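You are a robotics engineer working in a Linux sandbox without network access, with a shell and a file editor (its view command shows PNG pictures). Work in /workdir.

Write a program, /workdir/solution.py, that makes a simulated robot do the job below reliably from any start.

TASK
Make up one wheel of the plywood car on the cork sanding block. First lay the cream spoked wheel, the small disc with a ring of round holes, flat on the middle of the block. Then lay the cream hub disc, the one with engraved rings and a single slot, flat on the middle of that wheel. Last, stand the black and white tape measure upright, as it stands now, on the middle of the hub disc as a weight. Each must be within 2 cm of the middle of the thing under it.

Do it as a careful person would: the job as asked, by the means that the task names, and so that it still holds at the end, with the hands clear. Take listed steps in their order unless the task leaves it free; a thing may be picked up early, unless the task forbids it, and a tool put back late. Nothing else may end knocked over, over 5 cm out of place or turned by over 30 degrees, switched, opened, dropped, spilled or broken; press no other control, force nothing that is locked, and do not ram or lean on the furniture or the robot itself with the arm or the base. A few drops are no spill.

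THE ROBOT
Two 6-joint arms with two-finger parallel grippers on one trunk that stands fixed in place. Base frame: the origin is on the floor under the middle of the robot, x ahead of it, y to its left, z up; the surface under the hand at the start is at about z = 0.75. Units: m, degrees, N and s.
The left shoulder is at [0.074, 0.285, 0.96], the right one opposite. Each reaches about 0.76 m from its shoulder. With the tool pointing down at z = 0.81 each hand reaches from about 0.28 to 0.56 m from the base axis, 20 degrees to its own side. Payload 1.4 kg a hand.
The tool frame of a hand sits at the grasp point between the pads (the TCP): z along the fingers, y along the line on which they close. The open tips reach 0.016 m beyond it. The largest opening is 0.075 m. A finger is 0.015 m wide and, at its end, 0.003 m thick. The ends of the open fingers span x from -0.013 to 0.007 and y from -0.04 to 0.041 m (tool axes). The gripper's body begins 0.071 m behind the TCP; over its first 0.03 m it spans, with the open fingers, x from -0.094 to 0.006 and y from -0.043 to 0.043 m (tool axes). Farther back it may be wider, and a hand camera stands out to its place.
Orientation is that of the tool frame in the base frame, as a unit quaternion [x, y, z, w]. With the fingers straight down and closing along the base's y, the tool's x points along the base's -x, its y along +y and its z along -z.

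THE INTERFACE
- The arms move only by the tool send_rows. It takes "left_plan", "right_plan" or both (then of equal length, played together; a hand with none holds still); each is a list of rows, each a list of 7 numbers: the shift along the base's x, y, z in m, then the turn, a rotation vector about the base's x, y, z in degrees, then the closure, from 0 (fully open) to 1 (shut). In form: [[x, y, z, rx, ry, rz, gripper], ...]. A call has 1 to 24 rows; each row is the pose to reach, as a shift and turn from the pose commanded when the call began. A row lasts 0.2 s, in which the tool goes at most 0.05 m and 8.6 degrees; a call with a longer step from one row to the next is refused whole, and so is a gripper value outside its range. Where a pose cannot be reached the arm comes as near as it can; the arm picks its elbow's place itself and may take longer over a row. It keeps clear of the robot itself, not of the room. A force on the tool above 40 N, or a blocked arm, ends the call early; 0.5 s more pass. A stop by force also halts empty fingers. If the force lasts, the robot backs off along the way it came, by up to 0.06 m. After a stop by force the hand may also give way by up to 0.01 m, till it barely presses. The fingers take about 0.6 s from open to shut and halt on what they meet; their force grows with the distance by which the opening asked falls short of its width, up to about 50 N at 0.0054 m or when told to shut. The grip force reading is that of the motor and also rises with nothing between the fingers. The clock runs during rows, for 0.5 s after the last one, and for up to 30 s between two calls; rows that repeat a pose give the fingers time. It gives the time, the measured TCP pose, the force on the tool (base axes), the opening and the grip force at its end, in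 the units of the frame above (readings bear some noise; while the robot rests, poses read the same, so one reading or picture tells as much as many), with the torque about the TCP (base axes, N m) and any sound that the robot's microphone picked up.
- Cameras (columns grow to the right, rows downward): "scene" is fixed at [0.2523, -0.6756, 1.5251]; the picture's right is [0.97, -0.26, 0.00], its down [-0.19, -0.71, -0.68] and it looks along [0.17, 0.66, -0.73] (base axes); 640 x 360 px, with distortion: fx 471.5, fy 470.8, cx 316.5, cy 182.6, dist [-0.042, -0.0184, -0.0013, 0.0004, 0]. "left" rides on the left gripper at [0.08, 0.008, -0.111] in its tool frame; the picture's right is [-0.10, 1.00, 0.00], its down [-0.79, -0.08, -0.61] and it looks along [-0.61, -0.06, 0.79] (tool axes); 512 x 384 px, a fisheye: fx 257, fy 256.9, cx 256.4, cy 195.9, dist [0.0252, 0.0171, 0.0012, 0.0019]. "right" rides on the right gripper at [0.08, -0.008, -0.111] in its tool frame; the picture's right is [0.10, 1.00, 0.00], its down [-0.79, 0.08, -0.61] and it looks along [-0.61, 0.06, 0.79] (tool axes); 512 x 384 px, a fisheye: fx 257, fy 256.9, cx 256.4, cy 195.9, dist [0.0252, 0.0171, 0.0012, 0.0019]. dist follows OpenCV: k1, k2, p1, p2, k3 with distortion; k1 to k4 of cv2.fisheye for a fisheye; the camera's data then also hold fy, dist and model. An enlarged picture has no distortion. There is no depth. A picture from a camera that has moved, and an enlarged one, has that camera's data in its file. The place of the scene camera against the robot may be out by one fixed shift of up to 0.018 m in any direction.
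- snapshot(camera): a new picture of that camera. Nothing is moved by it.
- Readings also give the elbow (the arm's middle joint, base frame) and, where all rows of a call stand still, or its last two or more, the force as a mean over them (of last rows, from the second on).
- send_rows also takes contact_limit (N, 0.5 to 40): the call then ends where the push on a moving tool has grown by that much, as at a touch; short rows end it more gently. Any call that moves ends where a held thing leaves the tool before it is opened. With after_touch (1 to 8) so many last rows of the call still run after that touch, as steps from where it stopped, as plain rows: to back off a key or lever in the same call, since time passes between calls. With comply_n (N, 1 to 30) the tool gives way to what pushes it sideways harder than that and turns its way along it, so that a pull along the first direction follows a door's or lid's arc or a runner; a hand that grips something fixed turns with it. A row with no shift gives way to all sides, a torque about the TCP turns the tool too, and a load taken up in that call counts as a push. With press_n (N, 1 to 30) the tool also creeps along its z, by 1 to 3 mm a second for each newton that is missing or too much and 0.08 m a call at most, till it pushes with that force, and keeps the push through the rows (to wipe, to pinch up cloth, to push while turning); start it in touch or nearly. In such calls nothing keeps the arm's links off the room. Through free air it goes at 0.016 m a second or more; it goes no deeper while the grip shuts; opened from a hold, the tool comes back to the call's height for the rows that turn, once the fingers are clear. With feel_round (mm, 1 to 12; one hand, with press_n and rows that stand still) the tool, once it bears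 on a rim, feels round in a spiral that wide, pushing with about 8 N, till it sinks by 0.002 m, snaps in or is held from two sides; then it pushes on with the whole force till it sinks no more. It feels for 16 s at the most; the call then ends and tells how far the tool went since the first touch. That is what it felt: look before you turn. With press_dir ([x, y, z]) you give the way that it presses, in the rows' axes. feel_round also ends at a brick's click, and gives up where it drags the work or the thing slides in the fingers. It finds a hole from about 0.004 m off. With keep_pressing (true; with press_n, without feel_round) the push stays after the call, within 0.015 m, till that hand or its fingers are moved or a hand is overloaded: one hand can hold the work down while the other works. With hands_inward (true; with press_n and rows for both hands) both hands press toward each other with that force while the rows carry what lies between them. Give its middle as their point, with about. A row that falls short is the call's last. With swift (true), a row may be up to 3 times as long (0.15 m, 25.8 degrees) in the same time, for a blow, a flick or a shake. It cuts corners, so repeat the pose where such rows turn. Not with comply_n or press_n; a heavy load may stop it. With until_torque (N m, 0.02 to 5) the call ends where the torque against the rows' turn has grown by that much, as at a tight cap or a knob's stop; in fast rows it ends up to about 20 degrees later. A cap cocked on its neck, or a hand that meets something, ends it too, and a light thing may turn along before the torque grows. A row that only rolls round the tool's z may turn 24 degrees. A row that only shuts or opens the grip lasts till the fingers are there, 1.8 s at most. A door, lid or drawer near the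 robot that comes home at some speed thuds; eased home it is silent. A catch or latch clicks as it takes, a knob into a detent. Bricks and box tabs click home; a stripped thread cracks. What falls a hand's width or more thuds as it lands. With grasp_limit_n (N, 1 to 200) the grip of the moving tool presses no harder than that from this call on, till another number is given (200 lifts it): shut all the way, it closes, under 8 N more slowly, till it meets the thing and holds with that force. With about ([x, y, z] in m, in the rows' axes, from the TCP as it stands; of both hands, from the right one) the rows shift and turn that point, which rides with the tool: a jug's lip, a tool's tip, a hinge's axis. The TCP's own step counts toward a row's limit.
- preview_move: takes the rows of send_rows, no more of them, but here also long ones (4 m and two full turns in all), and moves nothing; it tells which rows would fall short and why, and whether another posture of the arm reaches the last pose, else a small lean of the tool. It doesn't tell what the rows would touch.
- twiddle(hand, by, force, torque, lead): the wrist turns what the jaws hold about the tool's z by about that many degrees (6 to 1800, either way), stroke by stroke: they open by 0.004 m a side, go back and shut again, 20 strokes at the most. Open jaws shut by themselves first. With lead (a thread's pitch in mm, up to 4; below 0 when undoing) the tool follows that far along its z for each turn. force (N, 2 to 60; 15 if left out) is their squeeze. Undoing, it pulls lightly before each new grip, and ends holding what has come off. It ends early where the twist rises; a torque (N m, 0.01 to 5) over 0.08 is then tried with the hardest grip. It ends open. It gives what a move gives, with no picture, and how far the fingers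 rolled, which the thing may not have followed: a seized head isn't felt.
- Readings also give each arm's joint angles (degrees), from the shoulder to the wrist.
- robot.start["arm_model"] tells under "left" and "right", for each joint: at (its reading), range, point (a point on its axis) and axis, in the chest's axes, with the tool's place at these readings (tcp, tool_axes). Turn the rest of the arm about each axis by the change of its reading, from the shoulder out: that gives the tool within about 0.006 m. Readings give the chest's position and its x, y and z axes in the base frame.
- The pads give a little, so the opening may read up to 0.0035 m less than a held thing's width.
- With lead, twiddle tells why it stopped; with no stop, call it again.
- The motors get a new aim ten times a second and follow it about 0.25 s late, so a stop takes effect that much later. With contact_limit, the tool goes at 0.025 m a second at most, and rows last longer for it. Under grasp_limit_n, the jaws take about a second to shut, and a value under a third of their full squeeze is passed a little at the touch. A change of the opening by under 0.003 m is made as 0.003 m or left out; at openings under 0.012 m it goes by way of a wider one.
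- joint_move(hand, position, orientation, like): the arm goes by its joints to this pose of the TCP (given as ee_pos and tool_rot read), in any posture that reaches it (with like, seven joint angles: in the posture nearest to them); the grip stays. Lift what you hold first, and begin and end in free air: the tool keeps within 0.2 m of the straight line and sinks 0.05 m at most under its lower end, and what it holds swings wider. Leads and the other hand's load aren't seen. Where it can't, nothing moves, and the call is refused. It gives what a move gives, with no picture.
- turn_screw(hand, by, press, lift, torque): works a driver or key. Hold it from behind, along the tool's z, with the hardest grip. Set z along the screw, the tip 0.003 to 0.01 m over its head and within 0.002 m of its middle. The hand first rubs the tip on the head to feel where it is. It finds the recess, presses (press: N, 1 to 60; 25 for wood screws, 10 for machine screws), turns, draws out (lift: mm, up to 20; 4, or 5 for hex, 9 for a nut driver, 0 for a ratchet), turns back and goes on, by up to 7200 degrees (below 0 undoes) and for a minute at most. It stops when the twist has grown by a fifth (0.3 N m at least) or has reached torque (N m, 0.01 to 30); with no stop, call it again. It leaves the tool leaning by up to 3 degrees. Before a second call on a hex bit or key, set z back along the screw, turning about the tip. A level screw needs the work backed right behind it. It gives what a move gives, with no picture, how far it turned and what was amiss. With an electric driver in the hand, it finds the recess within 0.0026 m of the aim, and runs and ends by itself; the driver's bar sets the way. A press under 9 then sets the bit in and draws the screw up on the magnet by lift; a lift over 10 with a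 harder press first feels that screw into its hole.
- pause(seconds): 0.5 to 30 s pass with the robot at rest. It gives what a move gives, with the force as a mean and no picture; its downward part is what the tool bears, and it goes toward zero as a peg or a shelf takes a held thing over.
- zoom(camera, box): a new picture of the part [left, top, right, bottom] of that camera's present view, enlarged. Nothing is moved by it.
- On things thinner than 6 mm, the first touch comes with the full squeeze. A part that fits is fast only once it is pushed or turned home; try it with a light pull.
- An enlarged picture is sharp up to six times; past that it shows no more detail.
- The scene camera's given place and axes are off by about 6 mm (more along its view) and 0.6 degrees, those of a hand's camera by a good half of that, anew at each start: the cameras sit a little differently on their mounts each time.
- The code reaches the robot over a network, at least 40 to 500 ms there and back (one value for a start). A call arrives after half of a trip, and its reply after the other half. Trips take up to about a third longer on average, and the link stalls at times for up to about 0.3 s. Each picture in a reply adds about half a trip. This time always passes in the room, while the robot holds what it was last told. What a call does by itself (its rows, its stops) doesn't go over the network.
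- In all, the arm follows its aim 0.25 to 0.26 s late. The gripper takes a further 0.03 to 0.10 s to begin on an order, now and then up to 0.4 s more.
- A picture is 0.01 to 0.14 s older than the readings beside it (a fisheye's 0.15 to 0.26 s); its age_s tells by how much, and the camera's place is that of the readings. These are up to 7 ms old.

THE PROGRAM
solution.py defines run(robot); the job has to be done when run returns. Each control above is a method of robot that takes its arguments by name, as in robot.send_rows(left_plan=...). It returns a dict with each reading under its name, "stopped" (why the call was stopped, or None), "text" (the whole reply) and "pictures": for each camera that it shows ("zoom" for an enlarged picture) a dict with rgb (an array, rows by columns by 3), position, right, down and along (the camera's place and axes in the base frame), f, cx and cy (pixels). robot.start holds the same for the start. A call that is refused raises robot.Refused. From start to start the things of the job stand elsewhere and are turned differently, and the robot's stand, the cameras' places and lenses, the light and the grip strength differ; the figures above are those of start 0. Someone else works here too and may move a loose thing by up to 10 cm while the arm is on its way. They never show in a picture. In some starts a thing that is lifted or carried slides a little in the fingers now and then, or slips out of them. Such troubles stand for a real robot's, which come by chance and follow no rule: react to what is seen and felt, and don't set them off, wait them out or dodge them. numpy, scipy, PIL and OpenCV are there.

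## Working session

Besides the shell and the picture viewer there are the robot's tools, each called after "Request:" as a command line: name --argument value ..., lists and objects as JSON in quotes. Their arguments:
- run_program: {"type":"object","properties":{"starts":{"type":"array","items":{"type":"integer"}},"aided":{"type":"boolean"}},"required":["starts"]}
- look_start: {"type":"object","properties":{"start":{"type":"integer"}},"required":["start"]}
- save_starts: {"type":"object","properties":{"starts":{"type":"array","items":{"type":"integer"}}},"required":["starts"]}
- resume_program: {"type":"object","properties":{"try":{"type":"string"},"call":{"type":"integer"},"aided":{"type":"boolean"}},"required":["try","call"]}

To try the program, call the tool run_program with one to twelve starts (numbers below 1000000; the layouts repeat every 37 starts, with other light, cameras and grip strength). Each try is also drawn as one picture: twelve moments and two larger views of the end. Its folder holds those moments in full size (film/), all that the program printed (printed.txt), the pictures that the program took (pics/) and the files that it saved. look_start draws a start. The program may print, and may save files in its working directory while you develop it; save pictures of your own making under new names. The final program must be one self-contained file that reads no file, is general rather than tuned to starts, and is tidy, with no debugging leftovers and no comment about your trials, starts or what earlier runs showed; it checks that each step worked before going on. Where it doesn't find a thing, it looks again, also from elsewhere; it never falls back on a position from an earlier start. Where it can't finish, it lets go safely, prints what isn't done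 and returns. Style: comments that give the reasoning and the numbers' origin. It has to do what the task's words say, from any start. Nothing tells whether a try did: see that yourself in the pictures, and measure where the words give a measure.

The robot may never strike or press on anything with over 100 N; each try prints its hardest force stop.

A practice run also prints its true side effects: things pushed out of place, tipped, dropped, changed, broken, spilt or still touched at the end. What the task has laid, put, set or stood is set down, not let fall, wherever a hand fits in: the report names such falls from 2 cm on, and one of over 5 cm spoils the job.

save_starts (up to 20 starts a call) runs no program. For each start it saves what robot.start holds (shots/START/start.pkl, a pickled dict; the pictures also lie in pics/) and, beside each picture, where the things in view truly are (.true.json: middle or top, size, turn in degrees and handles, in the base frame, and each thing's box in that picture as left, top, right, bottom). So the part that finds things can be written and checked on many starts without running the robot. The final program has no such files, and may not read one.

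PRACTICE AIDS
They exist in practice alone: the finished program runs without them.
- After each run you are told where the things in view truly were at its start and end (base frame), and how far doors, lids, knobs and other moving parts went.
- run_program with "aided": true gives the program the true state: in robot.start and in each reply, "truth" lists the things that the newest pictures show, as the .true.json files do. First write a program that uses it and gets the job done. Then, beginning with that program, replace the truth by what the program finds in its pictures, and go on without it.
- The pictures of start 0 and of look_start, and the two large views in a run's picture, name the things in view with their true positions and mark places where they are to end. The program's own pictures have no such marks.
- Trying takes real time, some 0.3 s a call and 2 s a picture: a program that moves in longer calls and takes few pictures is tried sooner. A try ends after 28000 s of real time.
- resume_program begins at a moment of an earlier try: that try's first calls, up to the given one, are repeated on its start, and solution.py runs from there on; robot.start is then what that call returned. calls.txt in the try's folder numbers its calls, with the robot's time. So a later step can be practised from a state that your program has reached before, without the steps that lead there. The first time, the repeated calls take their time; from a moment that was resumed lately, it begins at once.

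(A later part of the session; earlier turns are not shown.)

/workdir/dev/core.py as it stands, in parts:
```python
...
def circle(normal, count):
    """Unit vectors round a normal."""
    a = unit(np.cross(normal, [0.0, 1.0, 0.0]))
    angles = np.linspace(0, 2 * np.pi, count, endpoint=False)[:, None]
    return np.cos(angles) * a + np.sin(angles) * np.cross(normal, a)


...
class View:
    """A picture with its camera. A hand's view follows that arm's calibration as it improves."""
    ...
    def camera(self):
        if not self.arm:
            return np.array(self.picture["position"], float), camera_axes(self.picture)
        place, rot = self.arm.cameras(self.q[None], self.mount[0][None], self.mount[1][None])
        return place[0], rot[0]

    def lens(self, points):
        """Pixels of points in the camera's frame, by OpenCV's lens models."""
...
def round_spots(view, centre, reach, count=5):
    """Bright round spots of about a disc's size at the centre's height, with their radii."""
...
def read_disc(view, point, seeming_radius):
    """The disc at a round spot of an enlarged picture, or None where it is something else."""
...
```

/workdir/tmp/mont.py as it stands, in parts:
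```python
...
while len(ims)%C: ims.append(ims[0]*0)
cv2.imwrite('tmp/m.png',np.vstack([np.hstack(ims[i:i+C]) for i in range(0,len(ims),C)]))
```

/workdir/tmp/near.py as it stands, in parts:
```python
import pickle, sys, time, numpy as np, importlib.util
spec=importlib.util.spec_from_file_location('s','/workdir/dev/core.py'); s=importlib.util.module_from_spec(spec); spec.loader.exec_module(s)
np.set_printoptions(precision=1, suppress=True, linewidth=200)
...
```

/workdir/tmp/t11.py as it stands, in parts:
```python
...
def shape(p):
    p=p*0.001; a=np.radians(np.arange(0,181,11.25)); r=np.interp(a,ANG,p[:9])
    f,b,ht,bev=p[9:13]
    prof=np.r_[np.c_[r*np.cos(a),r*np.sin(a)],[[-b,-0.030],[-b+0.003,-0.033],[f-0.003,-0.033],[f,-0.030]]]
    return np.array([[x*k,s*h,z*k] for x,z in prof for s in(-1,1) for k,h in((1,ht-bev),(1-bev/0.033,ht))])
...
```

```bash
cd /workdir && for s in 250 251 252 253 255 256; do echo == $s; grep -E "DROP|Trouble|grip|touch|blind|width" runs/030_start$s/out.txt | cut -c1-140 | sed -n '/DROP/,$p' | head -16; done; python - <<'EOF'
import pickle, numpy as np
np.set_printoptions(precision=0, suppress=True, linewidth=200)
log=pickle.load(open('/workdir/runs/030_start252/log.pkl','rb')); last={}
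for i,(n,k,r) in enumerate(log):
    for t in r.get('truth') or []:
        if t['name'] in('roof','boot lid','roof panel','windscreen frame','bonnet'):
            c=np.array(t['centre'])*1000
            if t['name'] in last and np.linalg.norm(c-last[t['name']])>3: print(i,t['name'],last[t['name']],c,[np.array(r.get(s+'_ee_pos',[0]))*1000 for s in('left','right')])
            last[t['name']]=c
EOF
```

```text
== 250
[83] DROP spoked wheel seat side [(array([593.,  -6., 754.]), 0)]
Trouble: the spoked wheel has slipped out of the fingers
[101]  grip right inf [593.7  -9.7 767.3] -160 0
Trouble: the spoked wheel is out of the right arm's reach
[120]  grip right inf [594.9 -12.2 766.6] -160 0
Trouble: the spoked wheel is out of the right arm's reach
[137]  grip right inf [593.2 -10.2 766.4] -160 0
Trouble: the spoked wheel is out of the right arm's reach
[155]  grip right inf [593.4 -10.2 766.7] -160 0
Trouble: the spoked wheel is out of the right arm's reach
[173]  grip right inf [593.6 -10.8 766.1] -160 0
Trouble: the spoked wheel is out of the right arm's reach
== 251
[86] DROP spoked wheel seat side [(array([572., -68., 754.]), 9)]
Trouble: the spoked wheel has slipped out of the fingers
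[101]  grip right 10.7 [569.4 -71.  768.5] -10 35
[112]   blind
[125]   blind
[125]   touch miss along, across, up [-0.8 -1.5 -1.8] tool [ 2.8  1.6 14.2] roll -4.11 F [-0.4, 0.7, 4.2]
[126]   width 0.0302
[149]  grip right 1.7 [ 532.4 -152.3  765.5] -80 0
[164]   touch miss along, across, up [ 1.  -0.3 -0.7] tool [ 2.   0.3 13.8] roll 0.25 F [-1.3, -1.3, 4.3]
[165]   width 0.0295
[178] DROP hub disc seat side [(array([594., -89., 757.]), 0)]
Trouble: the hub disc has slipped out of the fingers
[192]  grip right 29.7 [593.2 -95.6 771.1] 40 35
[214]   blind
[214]   touch miss along, across, up [ 1.  -0.9 -3.1] tool [ 3.5  0.9 12.1] roll -0.62 F [-0.1, 0.8, 2.6]
[215]   width 0.0295
== 252
[76] DROP none
[101]  grip left 2.5 [490.6  12.4 767.3] -100 10
[111]   touch miss along, across, up [-2.3  1.   0.1] tool [ 0.  -1.  15.6] roll 0.1 F [-3.8, 3.7, 3.3]
[112]   width 0.0291
[127] DROP hub disc belly plate [(array([653., 203., 754.]), 0)]
Trouble: the hub disc has slipped out of the fingers
[146]  grip left 21.2 [649.1 200.  767.8] 20 35
[160]   touch miss along, across, up [-0.3 -0.5 -2.7] tool [ 2.7  0.5 13.2] roll -0.14 F [1.4, 0.1, 2.7]
[161]   width 0.0294
[184]  grip left 3.5 [375.7 218.7 791.8] -1.1760462625642276 0
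[194]   width 0.0317
== 253
[75] DROP spoked wheel floor plate [(array([ 567., -175.,  753.]), 6)]
Trouble: the spoked wheel has slipped out of the fingers
[89]  grip right 4.7 [ 569.6 -172.4  771.4] 70 15
[105]   blind
[105]   touch miss along, across, up [ 1.6 -1.5 -2.7] tool [ 3.7  1.6 12.3] roll 3.11 F [-1.2, 0.3, 1.6]
[106]   width 0.0301
[129]  grip right 0.1 [ 491.9 -193.4  766.8] 50 0
[143]   touch miss along, across, up [-0.4  1.8 -1. ] tool [ 0.6 -1.9 13.5] roll 0.0 F [-2.8, -1.1, 4.4]
[144]   width 0.0299
[157] DROP hub disc seat side [(array([ 616., -131.,  755.]), 10)]
Trouble: the hub disc has slipped out of the fingers
[171]  grip right 16.3 [ 613.8 -131.   771.2] 40 35
[184]   touch miss along, across, up [-0.1  0.5 -5.3] tool [ 1.4 -0.6 10.9] roll -7.99 F [-3.7, -0.8, 2.5]
[185]   width 0.0292
[218]  grip left 13.6 [447.8 183.1 791.8] -1.6863566761440154 10
[228]   width 0.0317
== 255
[75] DROP none
[90]  grip right 1.3 [ 510.3 -111.9  766.4] -50 0
[103]   touch miss along, across, up [ 1.6  0.8 -0.8] tool [ 2.6 -0.9 13.7] roll 0.34 F [0.1, 0.4, 4.0]
[104]   width 0.0294
[110] DROP none
[140]  grip left 3.0 [441.8  33.5 791.8] -4.2881440629235925 10
[153]   width 0.0317
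== 256
[101] DROP spoked wheel belly plate [(array([651., 214., 756.]), 161)]
Trouble: the spoked wheel has slipped out of the fingers
[131]  grip left 11.9 [649.2 206.7 767.1] 20 30
[142]   blind
[160]   blind
[160]   touch miss along, across, up [ 0.9 -0.4 -4.4] tool [ 2.8  0.4 11.1] roll 8.44 F [7.0, -1.5, 2.7]
[161]   width 0.0297
Trouble: the left arm stopped in row 15 (left hand): the held thing left the tool; the commanded pose is now the measured one
[178]  grip right 3.3 [477.2  11.  766.6] 150 0
[194]   touch miss along, across, up [-0.4 -0.6 -0.1] tool [ 0.6  0.7 14.4] roll -0.36 F [1.2, 1.1, 3.7]
[195]   width 0.03
[217]  grip right 6.3 [541.2 -37.8 768.1] -10 20
[233]   touch miss along, across, up [ 0.9 -0.5 -0.7] tool [ 4.1  0.5 14.4] roll 0.08 F [1.0, 0.2, 2.9]
[234]   width 0.0294
[240] DROP none
[266]  grip left 2.5 [420.5 176.8 791.8] -2.2598650281375967 0
119 windscreen frame [585. 118. 789.] [694. 179. 787.] [array([629., 180., 827.]), array([ 270., -420.,  951.])]
119 boot lid [629. 179. 757.] [679. 218. 755.] [array([629., 180., 827.]), array([ 270., -420.,  951.])]
119 bonnet [628. 168. 760.] [688. 221. 757.] [array([629., 180., 827.]), array([ 270., -420.,  951.])]
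120 windscreen frame [694. 179. 787.] [712. 187. 786.] [array([650., 202., 827.]), array([ 270., -420.,  951.])]
120 boot lid [679. 218. 755.] [693. 225. 754.] [array([650., 202., 827.]), array([ 270., -420.,  951.])]
120 bonnet [688. 221. 757.] [710. 237. 755.] [array([650., 202., 827.]), array([ 270., -420.,  951.])]
121 windscreen frame [712. 187. 786.] [721. 186. 799.] [array([648., 204., 787.]), array([ 270., -420.,  951.])]
121 boot lid [693. 225. 754.] [717. 239. 751.] [array([648., 204., 787.]), array([ 270., -420.,  951.])]
121 bonnet [710. 237. 755.] [723. 242. 754.] [array([648., 204., 787.]), array([ 270., -420.,  951.])]
122 windscreen frame [721. 186. 799.] [701. 170. 790.] [array([647., 204., 784.]), array([ 270., -420.,  951.])]
122 bonnet [723. 242. 754.] [738. 232. 754.] [array([647., 204., 784.]), array([ 270., -420.,  951.])]
152 roof panel [678. 207. 751.] [683. 203. 751.] [array([651., 199., 783.]), array([ 270., -420.,  951.])]
152 windscreen frame [701. 170. 790.] [709. 168. 790.] [array([651., 199., 783.]), array([ 270., -420.,  951.])]
```

```bash
cd /workdir && cat > tmp/creamset.py <<'EOF'
import pickle, glob, json, cv2, numpy as np
S=[]
for d in sorted(glob.glob('runs/029_*')+glob.glob('runs/030_*')):
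    log=pickle.load(open(d+'/log.pkl','rb'))
    for i,(n,k,r) in enumerate(log):
        if n!='zoom': continue
        p=r['pictures']['zoom']
        for t in r.get('truth') or []:
            if t['name'] in('spoked wheel','hub disc') and 0.7525<t['centre'][2]<0.759 and t['centre'][0]>0.555:
                S.append((f"{d[5:]}:{i}",k['camera'],p,t['name'],np.array(t['centre'])))
for f in sorted(glob.glob('runs/028_start409/pics/*_zoom.json')):
    if int(f.split('/')[-1][:3])<100: continue
    p=json.load(open(f)); p['rgb']=cv2.imread(f[:-4]+'png')[...,::-1].copy()
    S.append(('409:'+f.split('/')[-1][:3],'scene' if p['position'][2]>1.3 else 'hand',p,'spoked wheel',np.array([0.587,-0.055,0.756])))
K=[]
for s in S:
    p=s[2]; R=np.array([p['right'],p['down'],p['along']]); l=R@(s[4]-p['position']); u=l[:2]/l[2]*p['f']+[p['cx'],p['cy']]
    h,w=p['rgb'].shape[:2]
    if l[2]>0 and 0.1*w<u[0]<0.9*w and 0.1*h<u[1]<0.9*h: K.append(s)
print(len(S),len(K)); pickle.dump(K,open('tmp/cream.pkl','wb'))
EOF
python tmp/creamset.py; cat > tmp/creamtest.py <<'EOF'
import pickle, sys, cv2, numpy as np, importlib.util
spec=importlib.util.spec_from_file_location('s','/workdir/dev/core.py'); s=importlib.util.module_from_spec(spec); spec.loader.exec_module(s)
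np.set_printoptions(precision=1, suppress=True, linewidth=200)
K=pickle.load(open('tmp/cream.pkl','rb')); ims=[]; ok=0; n=0
f=s.fit_rim; rec=[]
def fr(*a):
    r=f(*a); rec.append(r); return r
s.fit_rim=fr
seen=set()
for tag,cam,p,name,c in K:
    key=(tag.split(':')[0],)+tuple(np.round(p['position'],2))+(round(p['f'],-2),)
    if key in seen: continue
    seen.add(key)
    v=s.View(p); rec.clear(); n+=1
    spots=s.round_spots(v,c,0.03,3)
    ds=[s.read_disc(v,*sp) for sp in spots]
    d=next(filter(None,ds),None)
    if d and d.name==name: ok+=1; continue
    im=np.ascontiguousarray(p['rgb'][...,::-1]).astype(np.uint8)
    for (m,nn,sup),col in zip(rec,[(0,0,255),(0,255,0),(255,0,255)]):
        cv2.polylines(im,[np.int32(v.lens(m+0.0153*s.circle(nn,40)))],True,col,1)
    im=cv2.resize(im,(266,266),interpolation=cv2.INTER_AREA); cv2.putText(im,tag[-12:]+' '+' '.join('%.2f'%r[2] for r in rec),(3,15),0,0.42,(0,255,255),1); ims.append(im)
print(ok,n)
ims=ims[:24]
while len(ims)%6: ims.append(ims[0]*0)
cv2.imwrite('tmp/m.png',np.vstack([np.hstack(ims[i:i+6]) for i in range(0,len(ims),6)]))
EOF
python tmp/creamtest.py
```

```text
458 128
29 57
```

View /workdir/tmp/m.png

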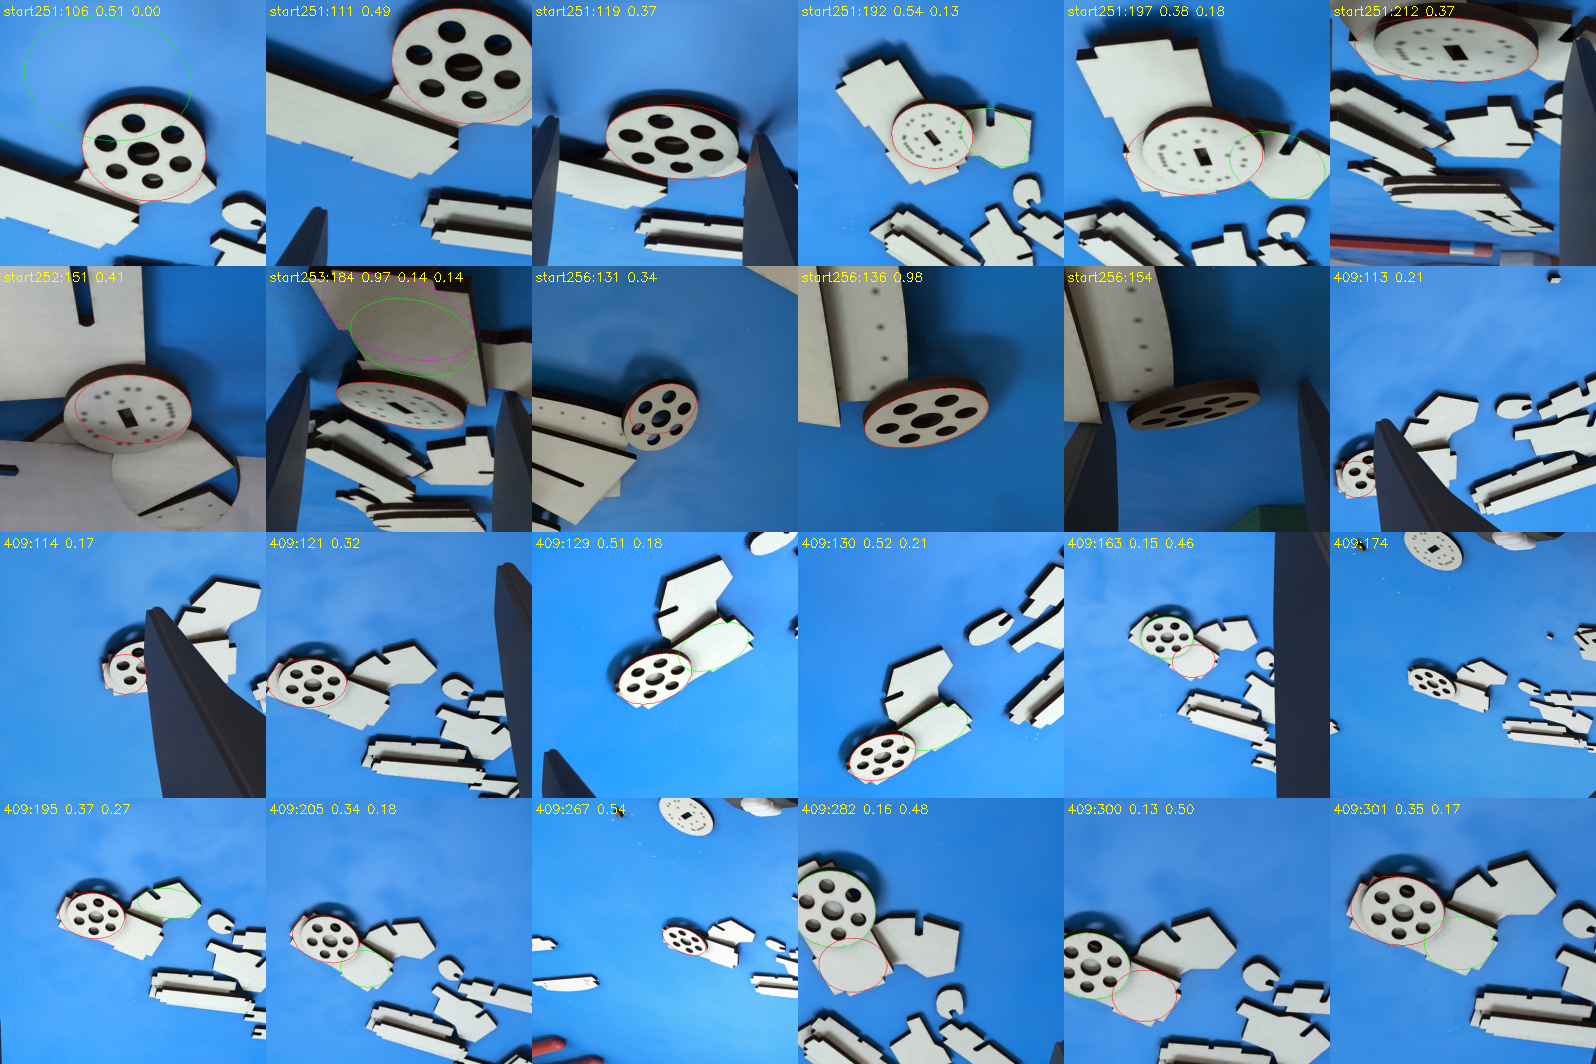

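```bash
cd /workdir && cp final_v1.py solution.py && cat dev/build.sh && wc -l src/* && cat src/a_head.py src/b_vis.py
```

```text
#!/bin/bash
# dev build by default; "final" strips the DBG lines and leaves the log wrapper out
cd /workdir
P="src/a_head.py src/b_vis.py src/b2_solid.py src/c_arm.py src/d_bench.py src/e_job.py"
cat $P dev/logwrap.py > dev/core.py
if [ "$1" = final ]; then cat $P | grep -v '^ *DBG(' > solution.py; else cp dev/core.py solution.py; fi
python -c "import solution" && wc -l solution.py
  158 src/a_head.py
   75 src/b2_solid.py
  245 src/b_vis.py
  268 src/c_arm.py
  265 src/d_bench.py
  393 src/e_job.py
 1404 total
"""Stack the spoked wheel, the hub disc and the tape measure on the cork sanding block.

The discs are 3 mm thick, so they are pinched by their rims with both fingertips resting on
the mat. That needs the hand level to about a degree, while its readings are 2 to 6 degrees
out. So every close picture of a disc, whose outline gives its place and its plane, goes into
a running calibration of that arm, and every grasp and release is aimed by the hand's own
camera just before it is made. Lengths are in m, angles in degrees unless they are joints'.
"""
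import copy
from collections import Counter, namedtuple
from contextlib import suppress

import cv2
import numpy as np
from scipy import ndimage
from scipy.optimize import least_squares, minimize
from scipy.spatial.transform import Rotation

BLOCK, WHEEL, HUB, TAPE = STACK = ["sanding block", "spoked wheel", "hub disc", "tape measure"]
DISCS = (WHEEL, HUB)

# The table's height is the one given for the robot; the things' sizes are measured.
TABLE = 0.75
PLY = 0.003
SIZE = {BLOCK: np.array([0.110, 0.062, 0.030]), WHEEL: np.array([0.03074, 0.03074, PLY]),
        HUB: np.array([0.0303, 0.0303, PLY]), TAPE: np.array([0.069, 0.033, 0.0676])}
CLUTTER = TABLE + 0.085  # the half-built car, the tallest thing on the mat, is 78 mm high
SAFE = TABLE + 0.14  # a TCP this high clears the finished stack (102 mm) with its fingertips
# The robot keeps its hands off itself: ahead of x = STAND low down, and of x = CHEST higher up.
STAND, STAND_TOP, CHEST = 0.195, 0.86, 0.115

# The gripper in its tool frame, from its data sheet: a fingertip ends in a flat edge along x.
OPENING = 0.075
TIP_Z = 0.016
TIP_X = 0.006  # the corner of that edge which faces the hand's camera
PAD_CORNER = np.array([0.006, 0.0, 0.0133])  # the corner that shows in pictures lies a bit higher
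# A finger's cross-sections as measured in pictures: z, its least x, its thickness.
FINGER = [(0.016, -0.006, 0.003), (-0.007, -0.031, 0.009), (-0.031, -0.057, 0.02),
          (-0.04, -0.094, 0.024), (-0.066, -0.094, 0.027)]
UP = np.array([0.0, 0.0, 1.0])
REACHED = 1e-4  # a pose missed by less than this is in reach

Pose = namedtuple("Pose", "point yaw lean")  # TCP; lean tips the fingers about the closing line
Thing = namedtuple("Thing", "name point rot")  # its middle and its axes


class Trouble(Exception):
    """A step did not come off; its text says what was seen or felt."""


def unit(v):
    return v / np.linalg.norm(v, axis=-1, keepdims=True)


def turned(matrices, vectors):
    return np.einsum("...ij,...j->...i", matrices, vectors)


def ramp(values, zero, one):
    return np.clip((values - zero) / (one - zero), 0, 1)


def grid(*axes):
    return np.stack(np.meshgrid(*axes, indexing="ij"), -1).reshape(-1, len(axes))


def circle(normal, count):
    """Unit vectors round a normal."""
    a = unit(np.cross(normal, [0.0, 1.0, 0.0]))
    angles = np.linspace(0, 2 * np.pi, count, endpoint=False)[:, None]
    return np.cos(angles) * a + np.sin(angles) * np.cross(normal, a)


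def tool_axes(yaw, lean):
    """The tool's axes with the closing line level; at 0, 0 the fingers point straight down."""
    angles = np.stack(np.broadcast_arrays(yaw, 180.0 - np.asarray(lean)), -1)
    return Rotation.from_euler("ZY", angles, degrees=True).as_matrix()


def heading(yaw):
    return np.array([np.cos(np.radians(yaw)), np.sin(np.radians(yaw)), 0.0])


def bearing(vector):
    return np.degrees(np.arctan2(vector[1], vector[0]))


def tilt(normal):
    return np.degrees(np.arctan2(np.hypot(normal[0], normal[1]), abs(normal[2])))


def apart(a, b):
    """Distance as seen from above."""
    return float(np.hypot(a[0] - b[0], a[1] - b[1]))


def at_height(point, z):
    return np.array([point[0], point[1], z])


def shifted(pose, shift):
    return pose._replace(point=pose.point + shift)


def between(start, end, shares):
    return [Pose(*(a + (b - a) * share for a, b in zip(start, end))) for share in shares]


def corners(thing):
    """Corners of a thing's convex shape: a box, a disc, or the tape measure's arch."""
    if thing.name == BLOCK:
        points = grid([-1, 1], [-1, 1], [-1, 1])
    elif thing.name == TAPE:
        arch = np.radians(np.arange(0, 181, 15))
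        side = [*zip(np.cos(arch), np.sin(arch)), (-1, -0.9), (-0.9, -1), (0.9, -1), (1, -0.9)]
        points = np.array([[x * size, y, z * size] for x, z in side  # its edges have a 3 mm bevel
                           for y, size in [(-1, 0.906), (-0.8, 1), (0.8, 1), (1, 0.906)]])
    else:
        points = np.vstack([circle(UP, 16) - UP, circle(UP, 16) + UP])
    return thing.point + (points * SIZE[thing.name] / 2) @ thing.rot.T


def top(thing):
    return at_height(thing.point, thing.point[2] + SIZE[thing.name][2] / 2)


def foot(thing):
    return at_height(thing.point, thing.point[2] - SIZE[thing.name][2] / 2)


def distance_to(thing, points):
    """From its surface; below 0 inside."""
    local = np.abs((points - thing.point) @ thing.rot)
    if thing.name in DISCS:
        local[..., 0], local[..., 1] = np.hypot(local[..., 0], local[..., 1]), 0
    beyond = local - SIZE[thing.name] / 2
    return np.linalg.norm(np.maximum(beyond, 0), axis=-1) + np.minimum(beyond.max(-1), 0)


def gripper_parts(gap, margin):
    """Corners of convex pieces of the gripper, in the tool frame."""
    parts = [grid([TIP_X + margin, -0.094], np.linspace(-0.065, 0.065, 5), [-0.056 + margin, -0.1])]
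    for side in (-1, 1):
        cuts = [grid([TIP_X + margin, x - margin], [gap / 2 - margin, gap / 2 + thick + margin], [z])
                * [1, side, 1] for z, x, thick in FINGER]
        parts += [np.vstack(pair) for pair in zip(cuts, cuts[1:])]
    return parts


def gripper_points(gap):
    """Points all over the fingers, the body's underside and the camera, in the tool frame."""
    depths, backs, thicks = np.array(FINGER)[::-1].T
    points = [grid(np.linspace(TIP_X, -0.094, 7), np.linspace(-0.065, 0.065, 7), [-0.056]),
              grid([0.03, 0.065, 0.095], [-0.02, 0.02], [-0.097])]
    for z in np.linspace(TIP_Z, -0.04, 9):
        faces = gap / 2 + np.array([0, np.interp(z, depths, thicks)])
        points.append(grid(np.linspace(TIP_X, np.interp(z, depths, backs), 6), np.r_[faces, -faces], [z]))
    return np.vstack(points)


# ---------------------------------------------------------------------------- pictures


def camera_axes(picture):
    axes = np.array([picture["right"], picture["down"], picture["along"]], float).T
    return Rotation.from_matrix(axes).as_matrix()


class View:
    """A picture with its camera. A hand's view follows that arm's calibration as it improves."""

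    def __init__(self, picture, arm=None):
        self.picture, self.arm = picture, arm
        self.rgb = np.asarray(picture["rgb"], np.float32)[..., :3]
        self.focal = np.array([picture["f"], picture.get("fy", picture["f"])], float)
        self.centre = np.array([picture["cx"], picture["cy"]], float)
        if arm:
            self.q, self.width, self.mount = arm.q.copy(), arm.width, arm.mounted(picture)

    def camera(self):
        if not self.arm:
            return np.array(self.picture["position"], float), camera_axes(self.picture)
        place, rot = self.arm.cameras(self.q[None], self.mount[0][None], self.mount[1][None])
        return place[0], rot[0]

    def lens(self, points):
        """Pixels of points in the camera's frame, by OpenCV's lens models."""
        x, y, z = np.moveaxis(points, -1, 0)
        model, k = self.picture.get("model"), self.picture.get("dist")
        if model == "fisheye":
            r = np.hypot(x, y) + 1e-12
            angle = np.minimum(np.arctan2(r, z), 1.5)
            scale = angle * np.polyval([k[3], k[2], k[1], k[0], 1], angle ** 2) / r
            x, y = x * scale, y * scale
        else:
            x, y = x / np.maximum(z, 1e-6), y / np.maximum(z, 1e-6)
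            if k is not None:
                r2 = np.minimum(x * x + y * y, 1.5)  # the polynomial folds back beyond the picture
                scale = np.polyval([k[4], k[1], k[0], 1], r2)
                x, y = (x * scale + 2 * k[2] * x * y + k[3] * (r2 + 2 * x * x),
                        y * scale + 2 * k[3] * x * y + k[2] * (r2 + 2 * y * y))
        return np.stack([x, y], -1) * self.focal + self.centre

    def pixels(self, points):
        place, rot = self.camera()
        return self.lens((points - place) @ rot)

    def box(self, points):
        """A square of the picture round these points; under a sixth of it shows no more."""
        pixels, size = self.pixels(points), np.array(self.rgb.shape[1::-1])
        low, high = pixels.min(0), pixels.max(0)
        half = np.ceil(np.clip((high - low).max() / 2, size.max() / 12, size.min() / 2))
        middle = np.clip((low + high) / 2, half, size - half).round()
        return [int(edge) for edge in np.r_[middle - half, middle + half]]

    def open_part(self):
        """1 where the picture shows the room, 0 at its border and on the hand's own gripper."""
        mask = np.zeros(self.rgb.shape[:2], np.float32)
        mask[2:-2, 2:-2] = 1
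        if self.picture.get("model") == "fisheye":
            rows, columns = np.indices(mask.shape)
            mask[np.hypot(columns - self.centre[0], rows - self.centre[1]) > 1.08 * self.focal[0]] = 0
        if self.arm:
            place, rot = self.mount
            for part in gripper_parts(self.width, margin=0.003):
                pixels = self.lens((part - place - self.arm.errors[12:]) @ rot)
                cv2.fillConvexPoly(mask, cv2.convexHull(pixels.astype(np.int32)), 0)
        return mask


def sample(image, pixels):
    return ndimage.map_coordinates(image, [pixels[..., 1], pixels[..., 0]], order=1, mode="nearest")


def blueness(rgb):
    """About 0.3 to 0.9 on the mat, 0 on what is cream, white or black, -0.3 on cork."""
    return (rgb[..., 2] - rgb[..., 0]) / (rgb[..., 2] + rgb[..., 0] + 20)


def creaminess(rgb):
    """Brightness less colour, so that a disc in shadow still stands out from the lit mat."""
    return np.maximum(rgb.min(-1) - 0.4 * np.abs(rgb[..., 2] - rgb[..., 0]), 0)


class Plan:
    """A picture redrawn on a square in the room, a millimetre to the pixel. The square is
    level, with its columns along x, or else faces the camera."""

    STEP = 0.001

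    def __init__(self, view, centre, half, level=True):
        self.eye, rot = view.camera()
        self.normal = UP if level else unit(self.eye - centre)
        self.axes = np.eye(3)[:2] if level else circle(self.normal, 4)[:2]
        self.corner = centre - half * self.axes.sum(0)
        steps = np.arange(0, 2 * half, self.STEP)
        points = self.corner + steps[:, None] * self.axes[0] + steps[:, None, None] * self.axes[1]
        pixels = view.lens((points - self.eye) @ rot).astype(np.float32)
        shrink = self.STEP * view.focal[0] / np.linalg.norm(centre - self.eye)
        rgb = cv2.GaussianBlur(view.rgb, (0, 0), max(0.3, 0.4 * shrink))
        self.rgb = cv2.remap(rgb, pixels, None, cv2.INTER_LINEAR, borderMode=cv2.BORDER_REPLICATE)
        self.known = cv2.remap(view.open_part(), pixels, None, cv2.INTER_NEAREST)

    def pixels(self, points):
        """Where the camera's rays through these points meet the square."""
        rays = points - self.eye
        hits = self.eye + rays * ((self.corner - self.eye) @ self.normal / (rays @ self.normal))[:, None]
        return (hits - self.corner) @ self.axes.T / self.STEP

    def peaks(self, score, least, reach, count):
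        """The best local maxima of a score within reach of the middle, with their pixels."""
        rows, columns = np.nonzero((score > least) & (score == cv2.dilate(score, np.ones((21, 21)))))
        near = np.hypot(rows - len(score) / 2, columns - len(score) / 2) < reach / self.STEP
        best = sorted(zip(rows[near], columns[near]), key=lambda at: -score[at])[:count]
        return [(self.corner + np.array(at[::-1]) @ self.axes * self.STEP, at) for at in best]


# -- the discs


class Disc(namedtuple("Disc", "name view middle facing")):
    """A disc in a picture: the middle and the normal of its top face in the camera's frame."""

    def thing(self):
        place, rot = self.view.camera()
        normal = rot @ self.facing
        axes = np.vstack([circle(normal, 4)[:2], normal]).T
        return Thing(self.name, place + rot @ self.middle - PLY / 2 * normal, axes)


def round_spots(view, centre, reach, count=5):
    """Bright round spots of about a disc's size at the centre's height, with their radii."""
    plan = Plan(view, centre, reach + 0.02)
    cream = cv2.GaussianBlur(creaminess(plan.rgb), (0, 0), 1.0)
    slopes = np.array(np.gradient(cream))
    slopes *= plan.known / (np.hypot(*slopes) + 3)  # only a slope's direction counts, above noise
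    offsets = np.mgrid[-20:21, -20:21].astype(np.float32)
    distance = np.hypot(*offsets) + 1e-6
    radii = np.arange(13, 18.1, 0.7)  # in mm; an uncalibrated view's scale is up to 15 % out
    votes = []
    for radius in radii:
        ring = np.exp(-((distance - radius) / 0.9) ** 2)
        kernels = -offsets / distance * ring / ring.sum()
        votes.append(sum(cv2.filter2D(slope, -1, kernel) for slope, kernel in zip(slopes, kernels)))
    votes = np.array(votes)
    return [(point, radii[votes[:, at[0], at[1]].argmax()] * plan.STEP)
            for point, at in plan.peaks(votes.max(0), 0.35, reach, count)]


def fit_rim(view, cream, middle, normal, radius):
    """Middle and normal (camera frame) of a disc's top face from its outline, and the share
    of the rim that bears them out."""
    tilts = circle(normal, 4)[:2]
    for reach in (0.14, 0.1, 0.06, 0.05):  # of the radius; the wheel's holes end at 0.83
        scale = view.focal[0] / np.linalg.norm(middle)  # pixels a metre at the disc
        spokes = circle(normal, 180)
        radii = radius + np.linspace(-1, 1, 61) * max(reach * radius, 3 / scale)
        profiles = sample(cream, view.lens(middle + radii[:, None] * spokes[:, None]))
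        fall = np.maximum(-np.gradient(profiles, axis=1), 0)
        # The rim is the first strong fall from the inside; beyond it may lie another disc.
        strong = fall > 0.4 * fall.max(1, keepdims=True)
        runs = np.cumsum(strong & ~np.c_[np.zeros(len(strong), bool), strong[:, :-1]], axis=1)
        fall = fall * (strong & (runs == 1))
        found = fall.sum(1) > 0.12 * np.median(profiles.max(1))
        if found.sum() < len(spokes) / 3:
            return middle, normal, 0.0
        rays = middle + ((fall @ radii)[found] / fall.sum(1)[found])[:, None] * spokes[found]

        def misfit(x):
            m, n = middle + x[:3], unit(normal + x[3:] @ tilts)
            hits = rays * ((m @ n) / (rays @ n))[:, None]
            return np.r_[(np.linalg.norm(hits - m, axis=1) - radius) * scale, tilts @ n * 3]

        # Short steps, or the fit may leap to a false best in which the rim passes through the lens.
        fit = least_squares(misfit, np.zeros(5), x_scale=[0.003] * 3 + [0.03] * 2, loss="cauchy",
                            f_scale=max(0.3, 0.1 * reach * radius * scale))
        middle, normal = middle + fit.x[:3], unit(normal + fit.x[3:] @ tilts)
    return middle, normal, np.sum(np.abs(fit.fun[:-2]) < max(0.5, 1.2e-4 * scale)) / len(spokes)


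def read_disc(view, point, seeming_radius):
    """The disc at a round spot of an enlarged picture, or None where it is something else."""
    place, rot = view.camera()
    cream = cv2.GaussianBlur(creaminess(view.rgb), (0, 0), 0.8)
    radius = SIZE[WHEEL][0] / 2
    guess = (point - place) @ rot * radius / seeming_radius
    middle, facing, support = fit_rim(view, cream, guess, UP @ rot, radius)
    # The tape measure's white label is round too, but upright and half as large again.
    if support < 0.55 or middle[2] < 0.8 * guess[2] or tilt(rot @ facing) > 25:
        return None
    spokes = circle(facing, 72)
    face, ring, core = (sample(cream, view.lens(middle + share * radius * spokes))
                        for share in (0.9, 0.65, 0.05))
    # The wheel's six holes lie at 0.65 of its radius, where the hub is whole; both are open
    # in the middle. The face by the rim gives the brightness to compare with, unless a
    # finger hides it there.
    ring = np.minimum(ring / (face + 5), 1)
    holes = 2 * np.abs(np.fft.rfft(ring)[6]) / len(ring)
    if np.median(face) < 40 or core.mean() > 0.8 * np.median(face):
        return None
    if holes > 0.25:
        name = WHEEL
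    elif holes < 0.12 and ring.mean() > 0.6:
        name = HUB
    else:
        return None
    return Disc(name, view, middle * SIZE[name][0] / SIZE[WHEEL][0], facing)


# -- the fingertips


def tip_rays(view):
    """The camera's place, its rays to the near corners of the two pads and those corners
    (tool frame), or None unless both stand against the mat."""
    red, _, blue = np.moveaxis(cv2.GaussianBlur(view.rgb, (0, 0), 0.8), -1, 0)
    place, rot = view.mount
    pads = PAD_CORNER + np.outer([-0.5, 0.5], [0, view.width, 0])
    rays = []
    for corner in pads:
        # Up and inward in the picture, the pad's corner is the finger's farthest point.
        ahead = corner + [0.001, -0.001 * np.sign(corner[1]), 0]
        guess, onward = view.lens((np.array([corner, ahead]) - place) @ rot)
        way = unit(onward - guess)
        reach = 0.012 * view.focal[0] / np.linalg.norm(corner - place)  # 4 times the mount's error
        offsets = np.arange(-reach, reach, 0.25)
        pixels = guess + offsets[:, None, None] * way + offsets[:, None] * [-way[1], way[0]]
        blues = sample(blue - red, pixels)
        labels, _ = ndimage.label(blues < (np.percentile(blues, 3) + np.median(blues)) / 2)
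        sizes = np.bincount(labels.ravel())
        sizes[0] = 0
        along, across = np.nonzero(labels == sizes.argmax())
        if np.median(blues) < 60 or not 0.01 < len(along) / labels.size < 0.45:
            return None
        # Cream or cork behind the finger would pass for part of it; the finger is dark.
        if np.mean(sample(red, pixels[along, across]) > 0.6 * np.median(sample(blue, pixels))) > 0.02:
            return None
        end = along >= along.max() - 2
        pixel = pixels[along[end], across[end]].mean(0)
        if np.linalg.norm(pixel - guess) > 0.8 * reach:
            return None
        rays.append(unit(rot @ np.r_[(pixel - view.centre) / view.focal, 1]))
    return place, np.array(rays), pads
```

```bash
cd /workdir && cat tmp/creamtest.py && cat tmp/scenetest.py
```

```text
import pickle, sys, cv2, numpy as np, importlib.util
spec=importlib.util.spec_from_file_location('s','/workdir/dev/core.py'); s=importlib.util.module_from_spec(spec); spec.loader.exec_module(s)
np.set_printoptions(precision=1, suppress=True, linewidth=200)
K=pickle.load(open('tmp/cream.pkl','rb')); ims=[]; ok=0; n=0
f=s.fit_rim; rec=[]
def fr(*a):
    r=f(*a); rec.append(r); return r
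s.fit_rim=fr
seen=set()
for tag,cam,p,name,c in K:
    key=(tag.split(':')[0],)+tuple(np.round(p['position'],2))+(round(p['f'],-2),)
    if key in seen: continue
    seen.add(key)
    v=s.View(p); rec.clear(); n+=1
    spots=s.round_spots(v,c,0.03,3)
    ds=[s.read_disc(v,*sp) for sp in spots]
    d=next(filter(None,ds),None)
    if d and d.name==name: ok+=1; continue
    im=np.ascontiguousarray(p['rgb'][...,::-1]).astype(np.uint8)
    for (m,nn,sup),col in zip(rec,[(0,0,255),(0,255,0),(255,0,255)]):
        cv2.polylines(im,[np.int32(v.lens(m+0.0153*s.circle(nn,40)))],True,col,1)
    im=cv2.resize(im,(266,266),interpolation=cv2.INTER_AREA); cv2.putText(im,tag[-12:]+' '+' '.join('%.2f'%r[2] for r in rec),(3,15),0,0.42,(0,255,255),1); ims.append(im)
print(ok,n)
ims=ims[:24]
while len(ims)%6: ims.append(ims[0]*0)
cv2.imwrite('tmp/m.png',np.vstack([np.hstack(ims[i:i+6]) for i in range(0,len(ims),6)]))
import sys,pickle,glob,os,numpy as np,io,contextlib
sys.path.insert(0,'dev')
import core as s
np.set_printoptions(precision=0, suppress=True, linewidth=200)
seen=set()
for d in sorted(glob.glob('runs/0*/'),reverse=True):
    n=int(d.split('start')[1][:-1])
    if n in seen or not os.path.exists(d+'log.pkl') or n%2!=int(sys.argv[1]): continue
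    st=pickle.load(open(d+'log.pkl','rb'))[0][2]
    if not st.get('truth'): continue
    seen.add(n)
    b=s.Bench.__new__(s.Bench); b.things={}; b.stacked=0; b.ruled_out={k:[] for k in s.STACK}
    v=s.View(st['pictures']['scene'])
    for name in (s.BLOCK,s.TAPE):
        with contextlib.redirect_stdout(io.StringIO()): ok=b.spot(v,name)
        t=[x for x in st['truth'] if x['name']==name]
        e=ok and t and s.apart(b.things[name].point,t[0]['centre'])
        if not ok: print(n,name,'not found')
        elif not t or e>0.03: print(n,name,'WRONG',b.things[name].point*1000,t and t[0]['centre'])
print(len(seen))
```

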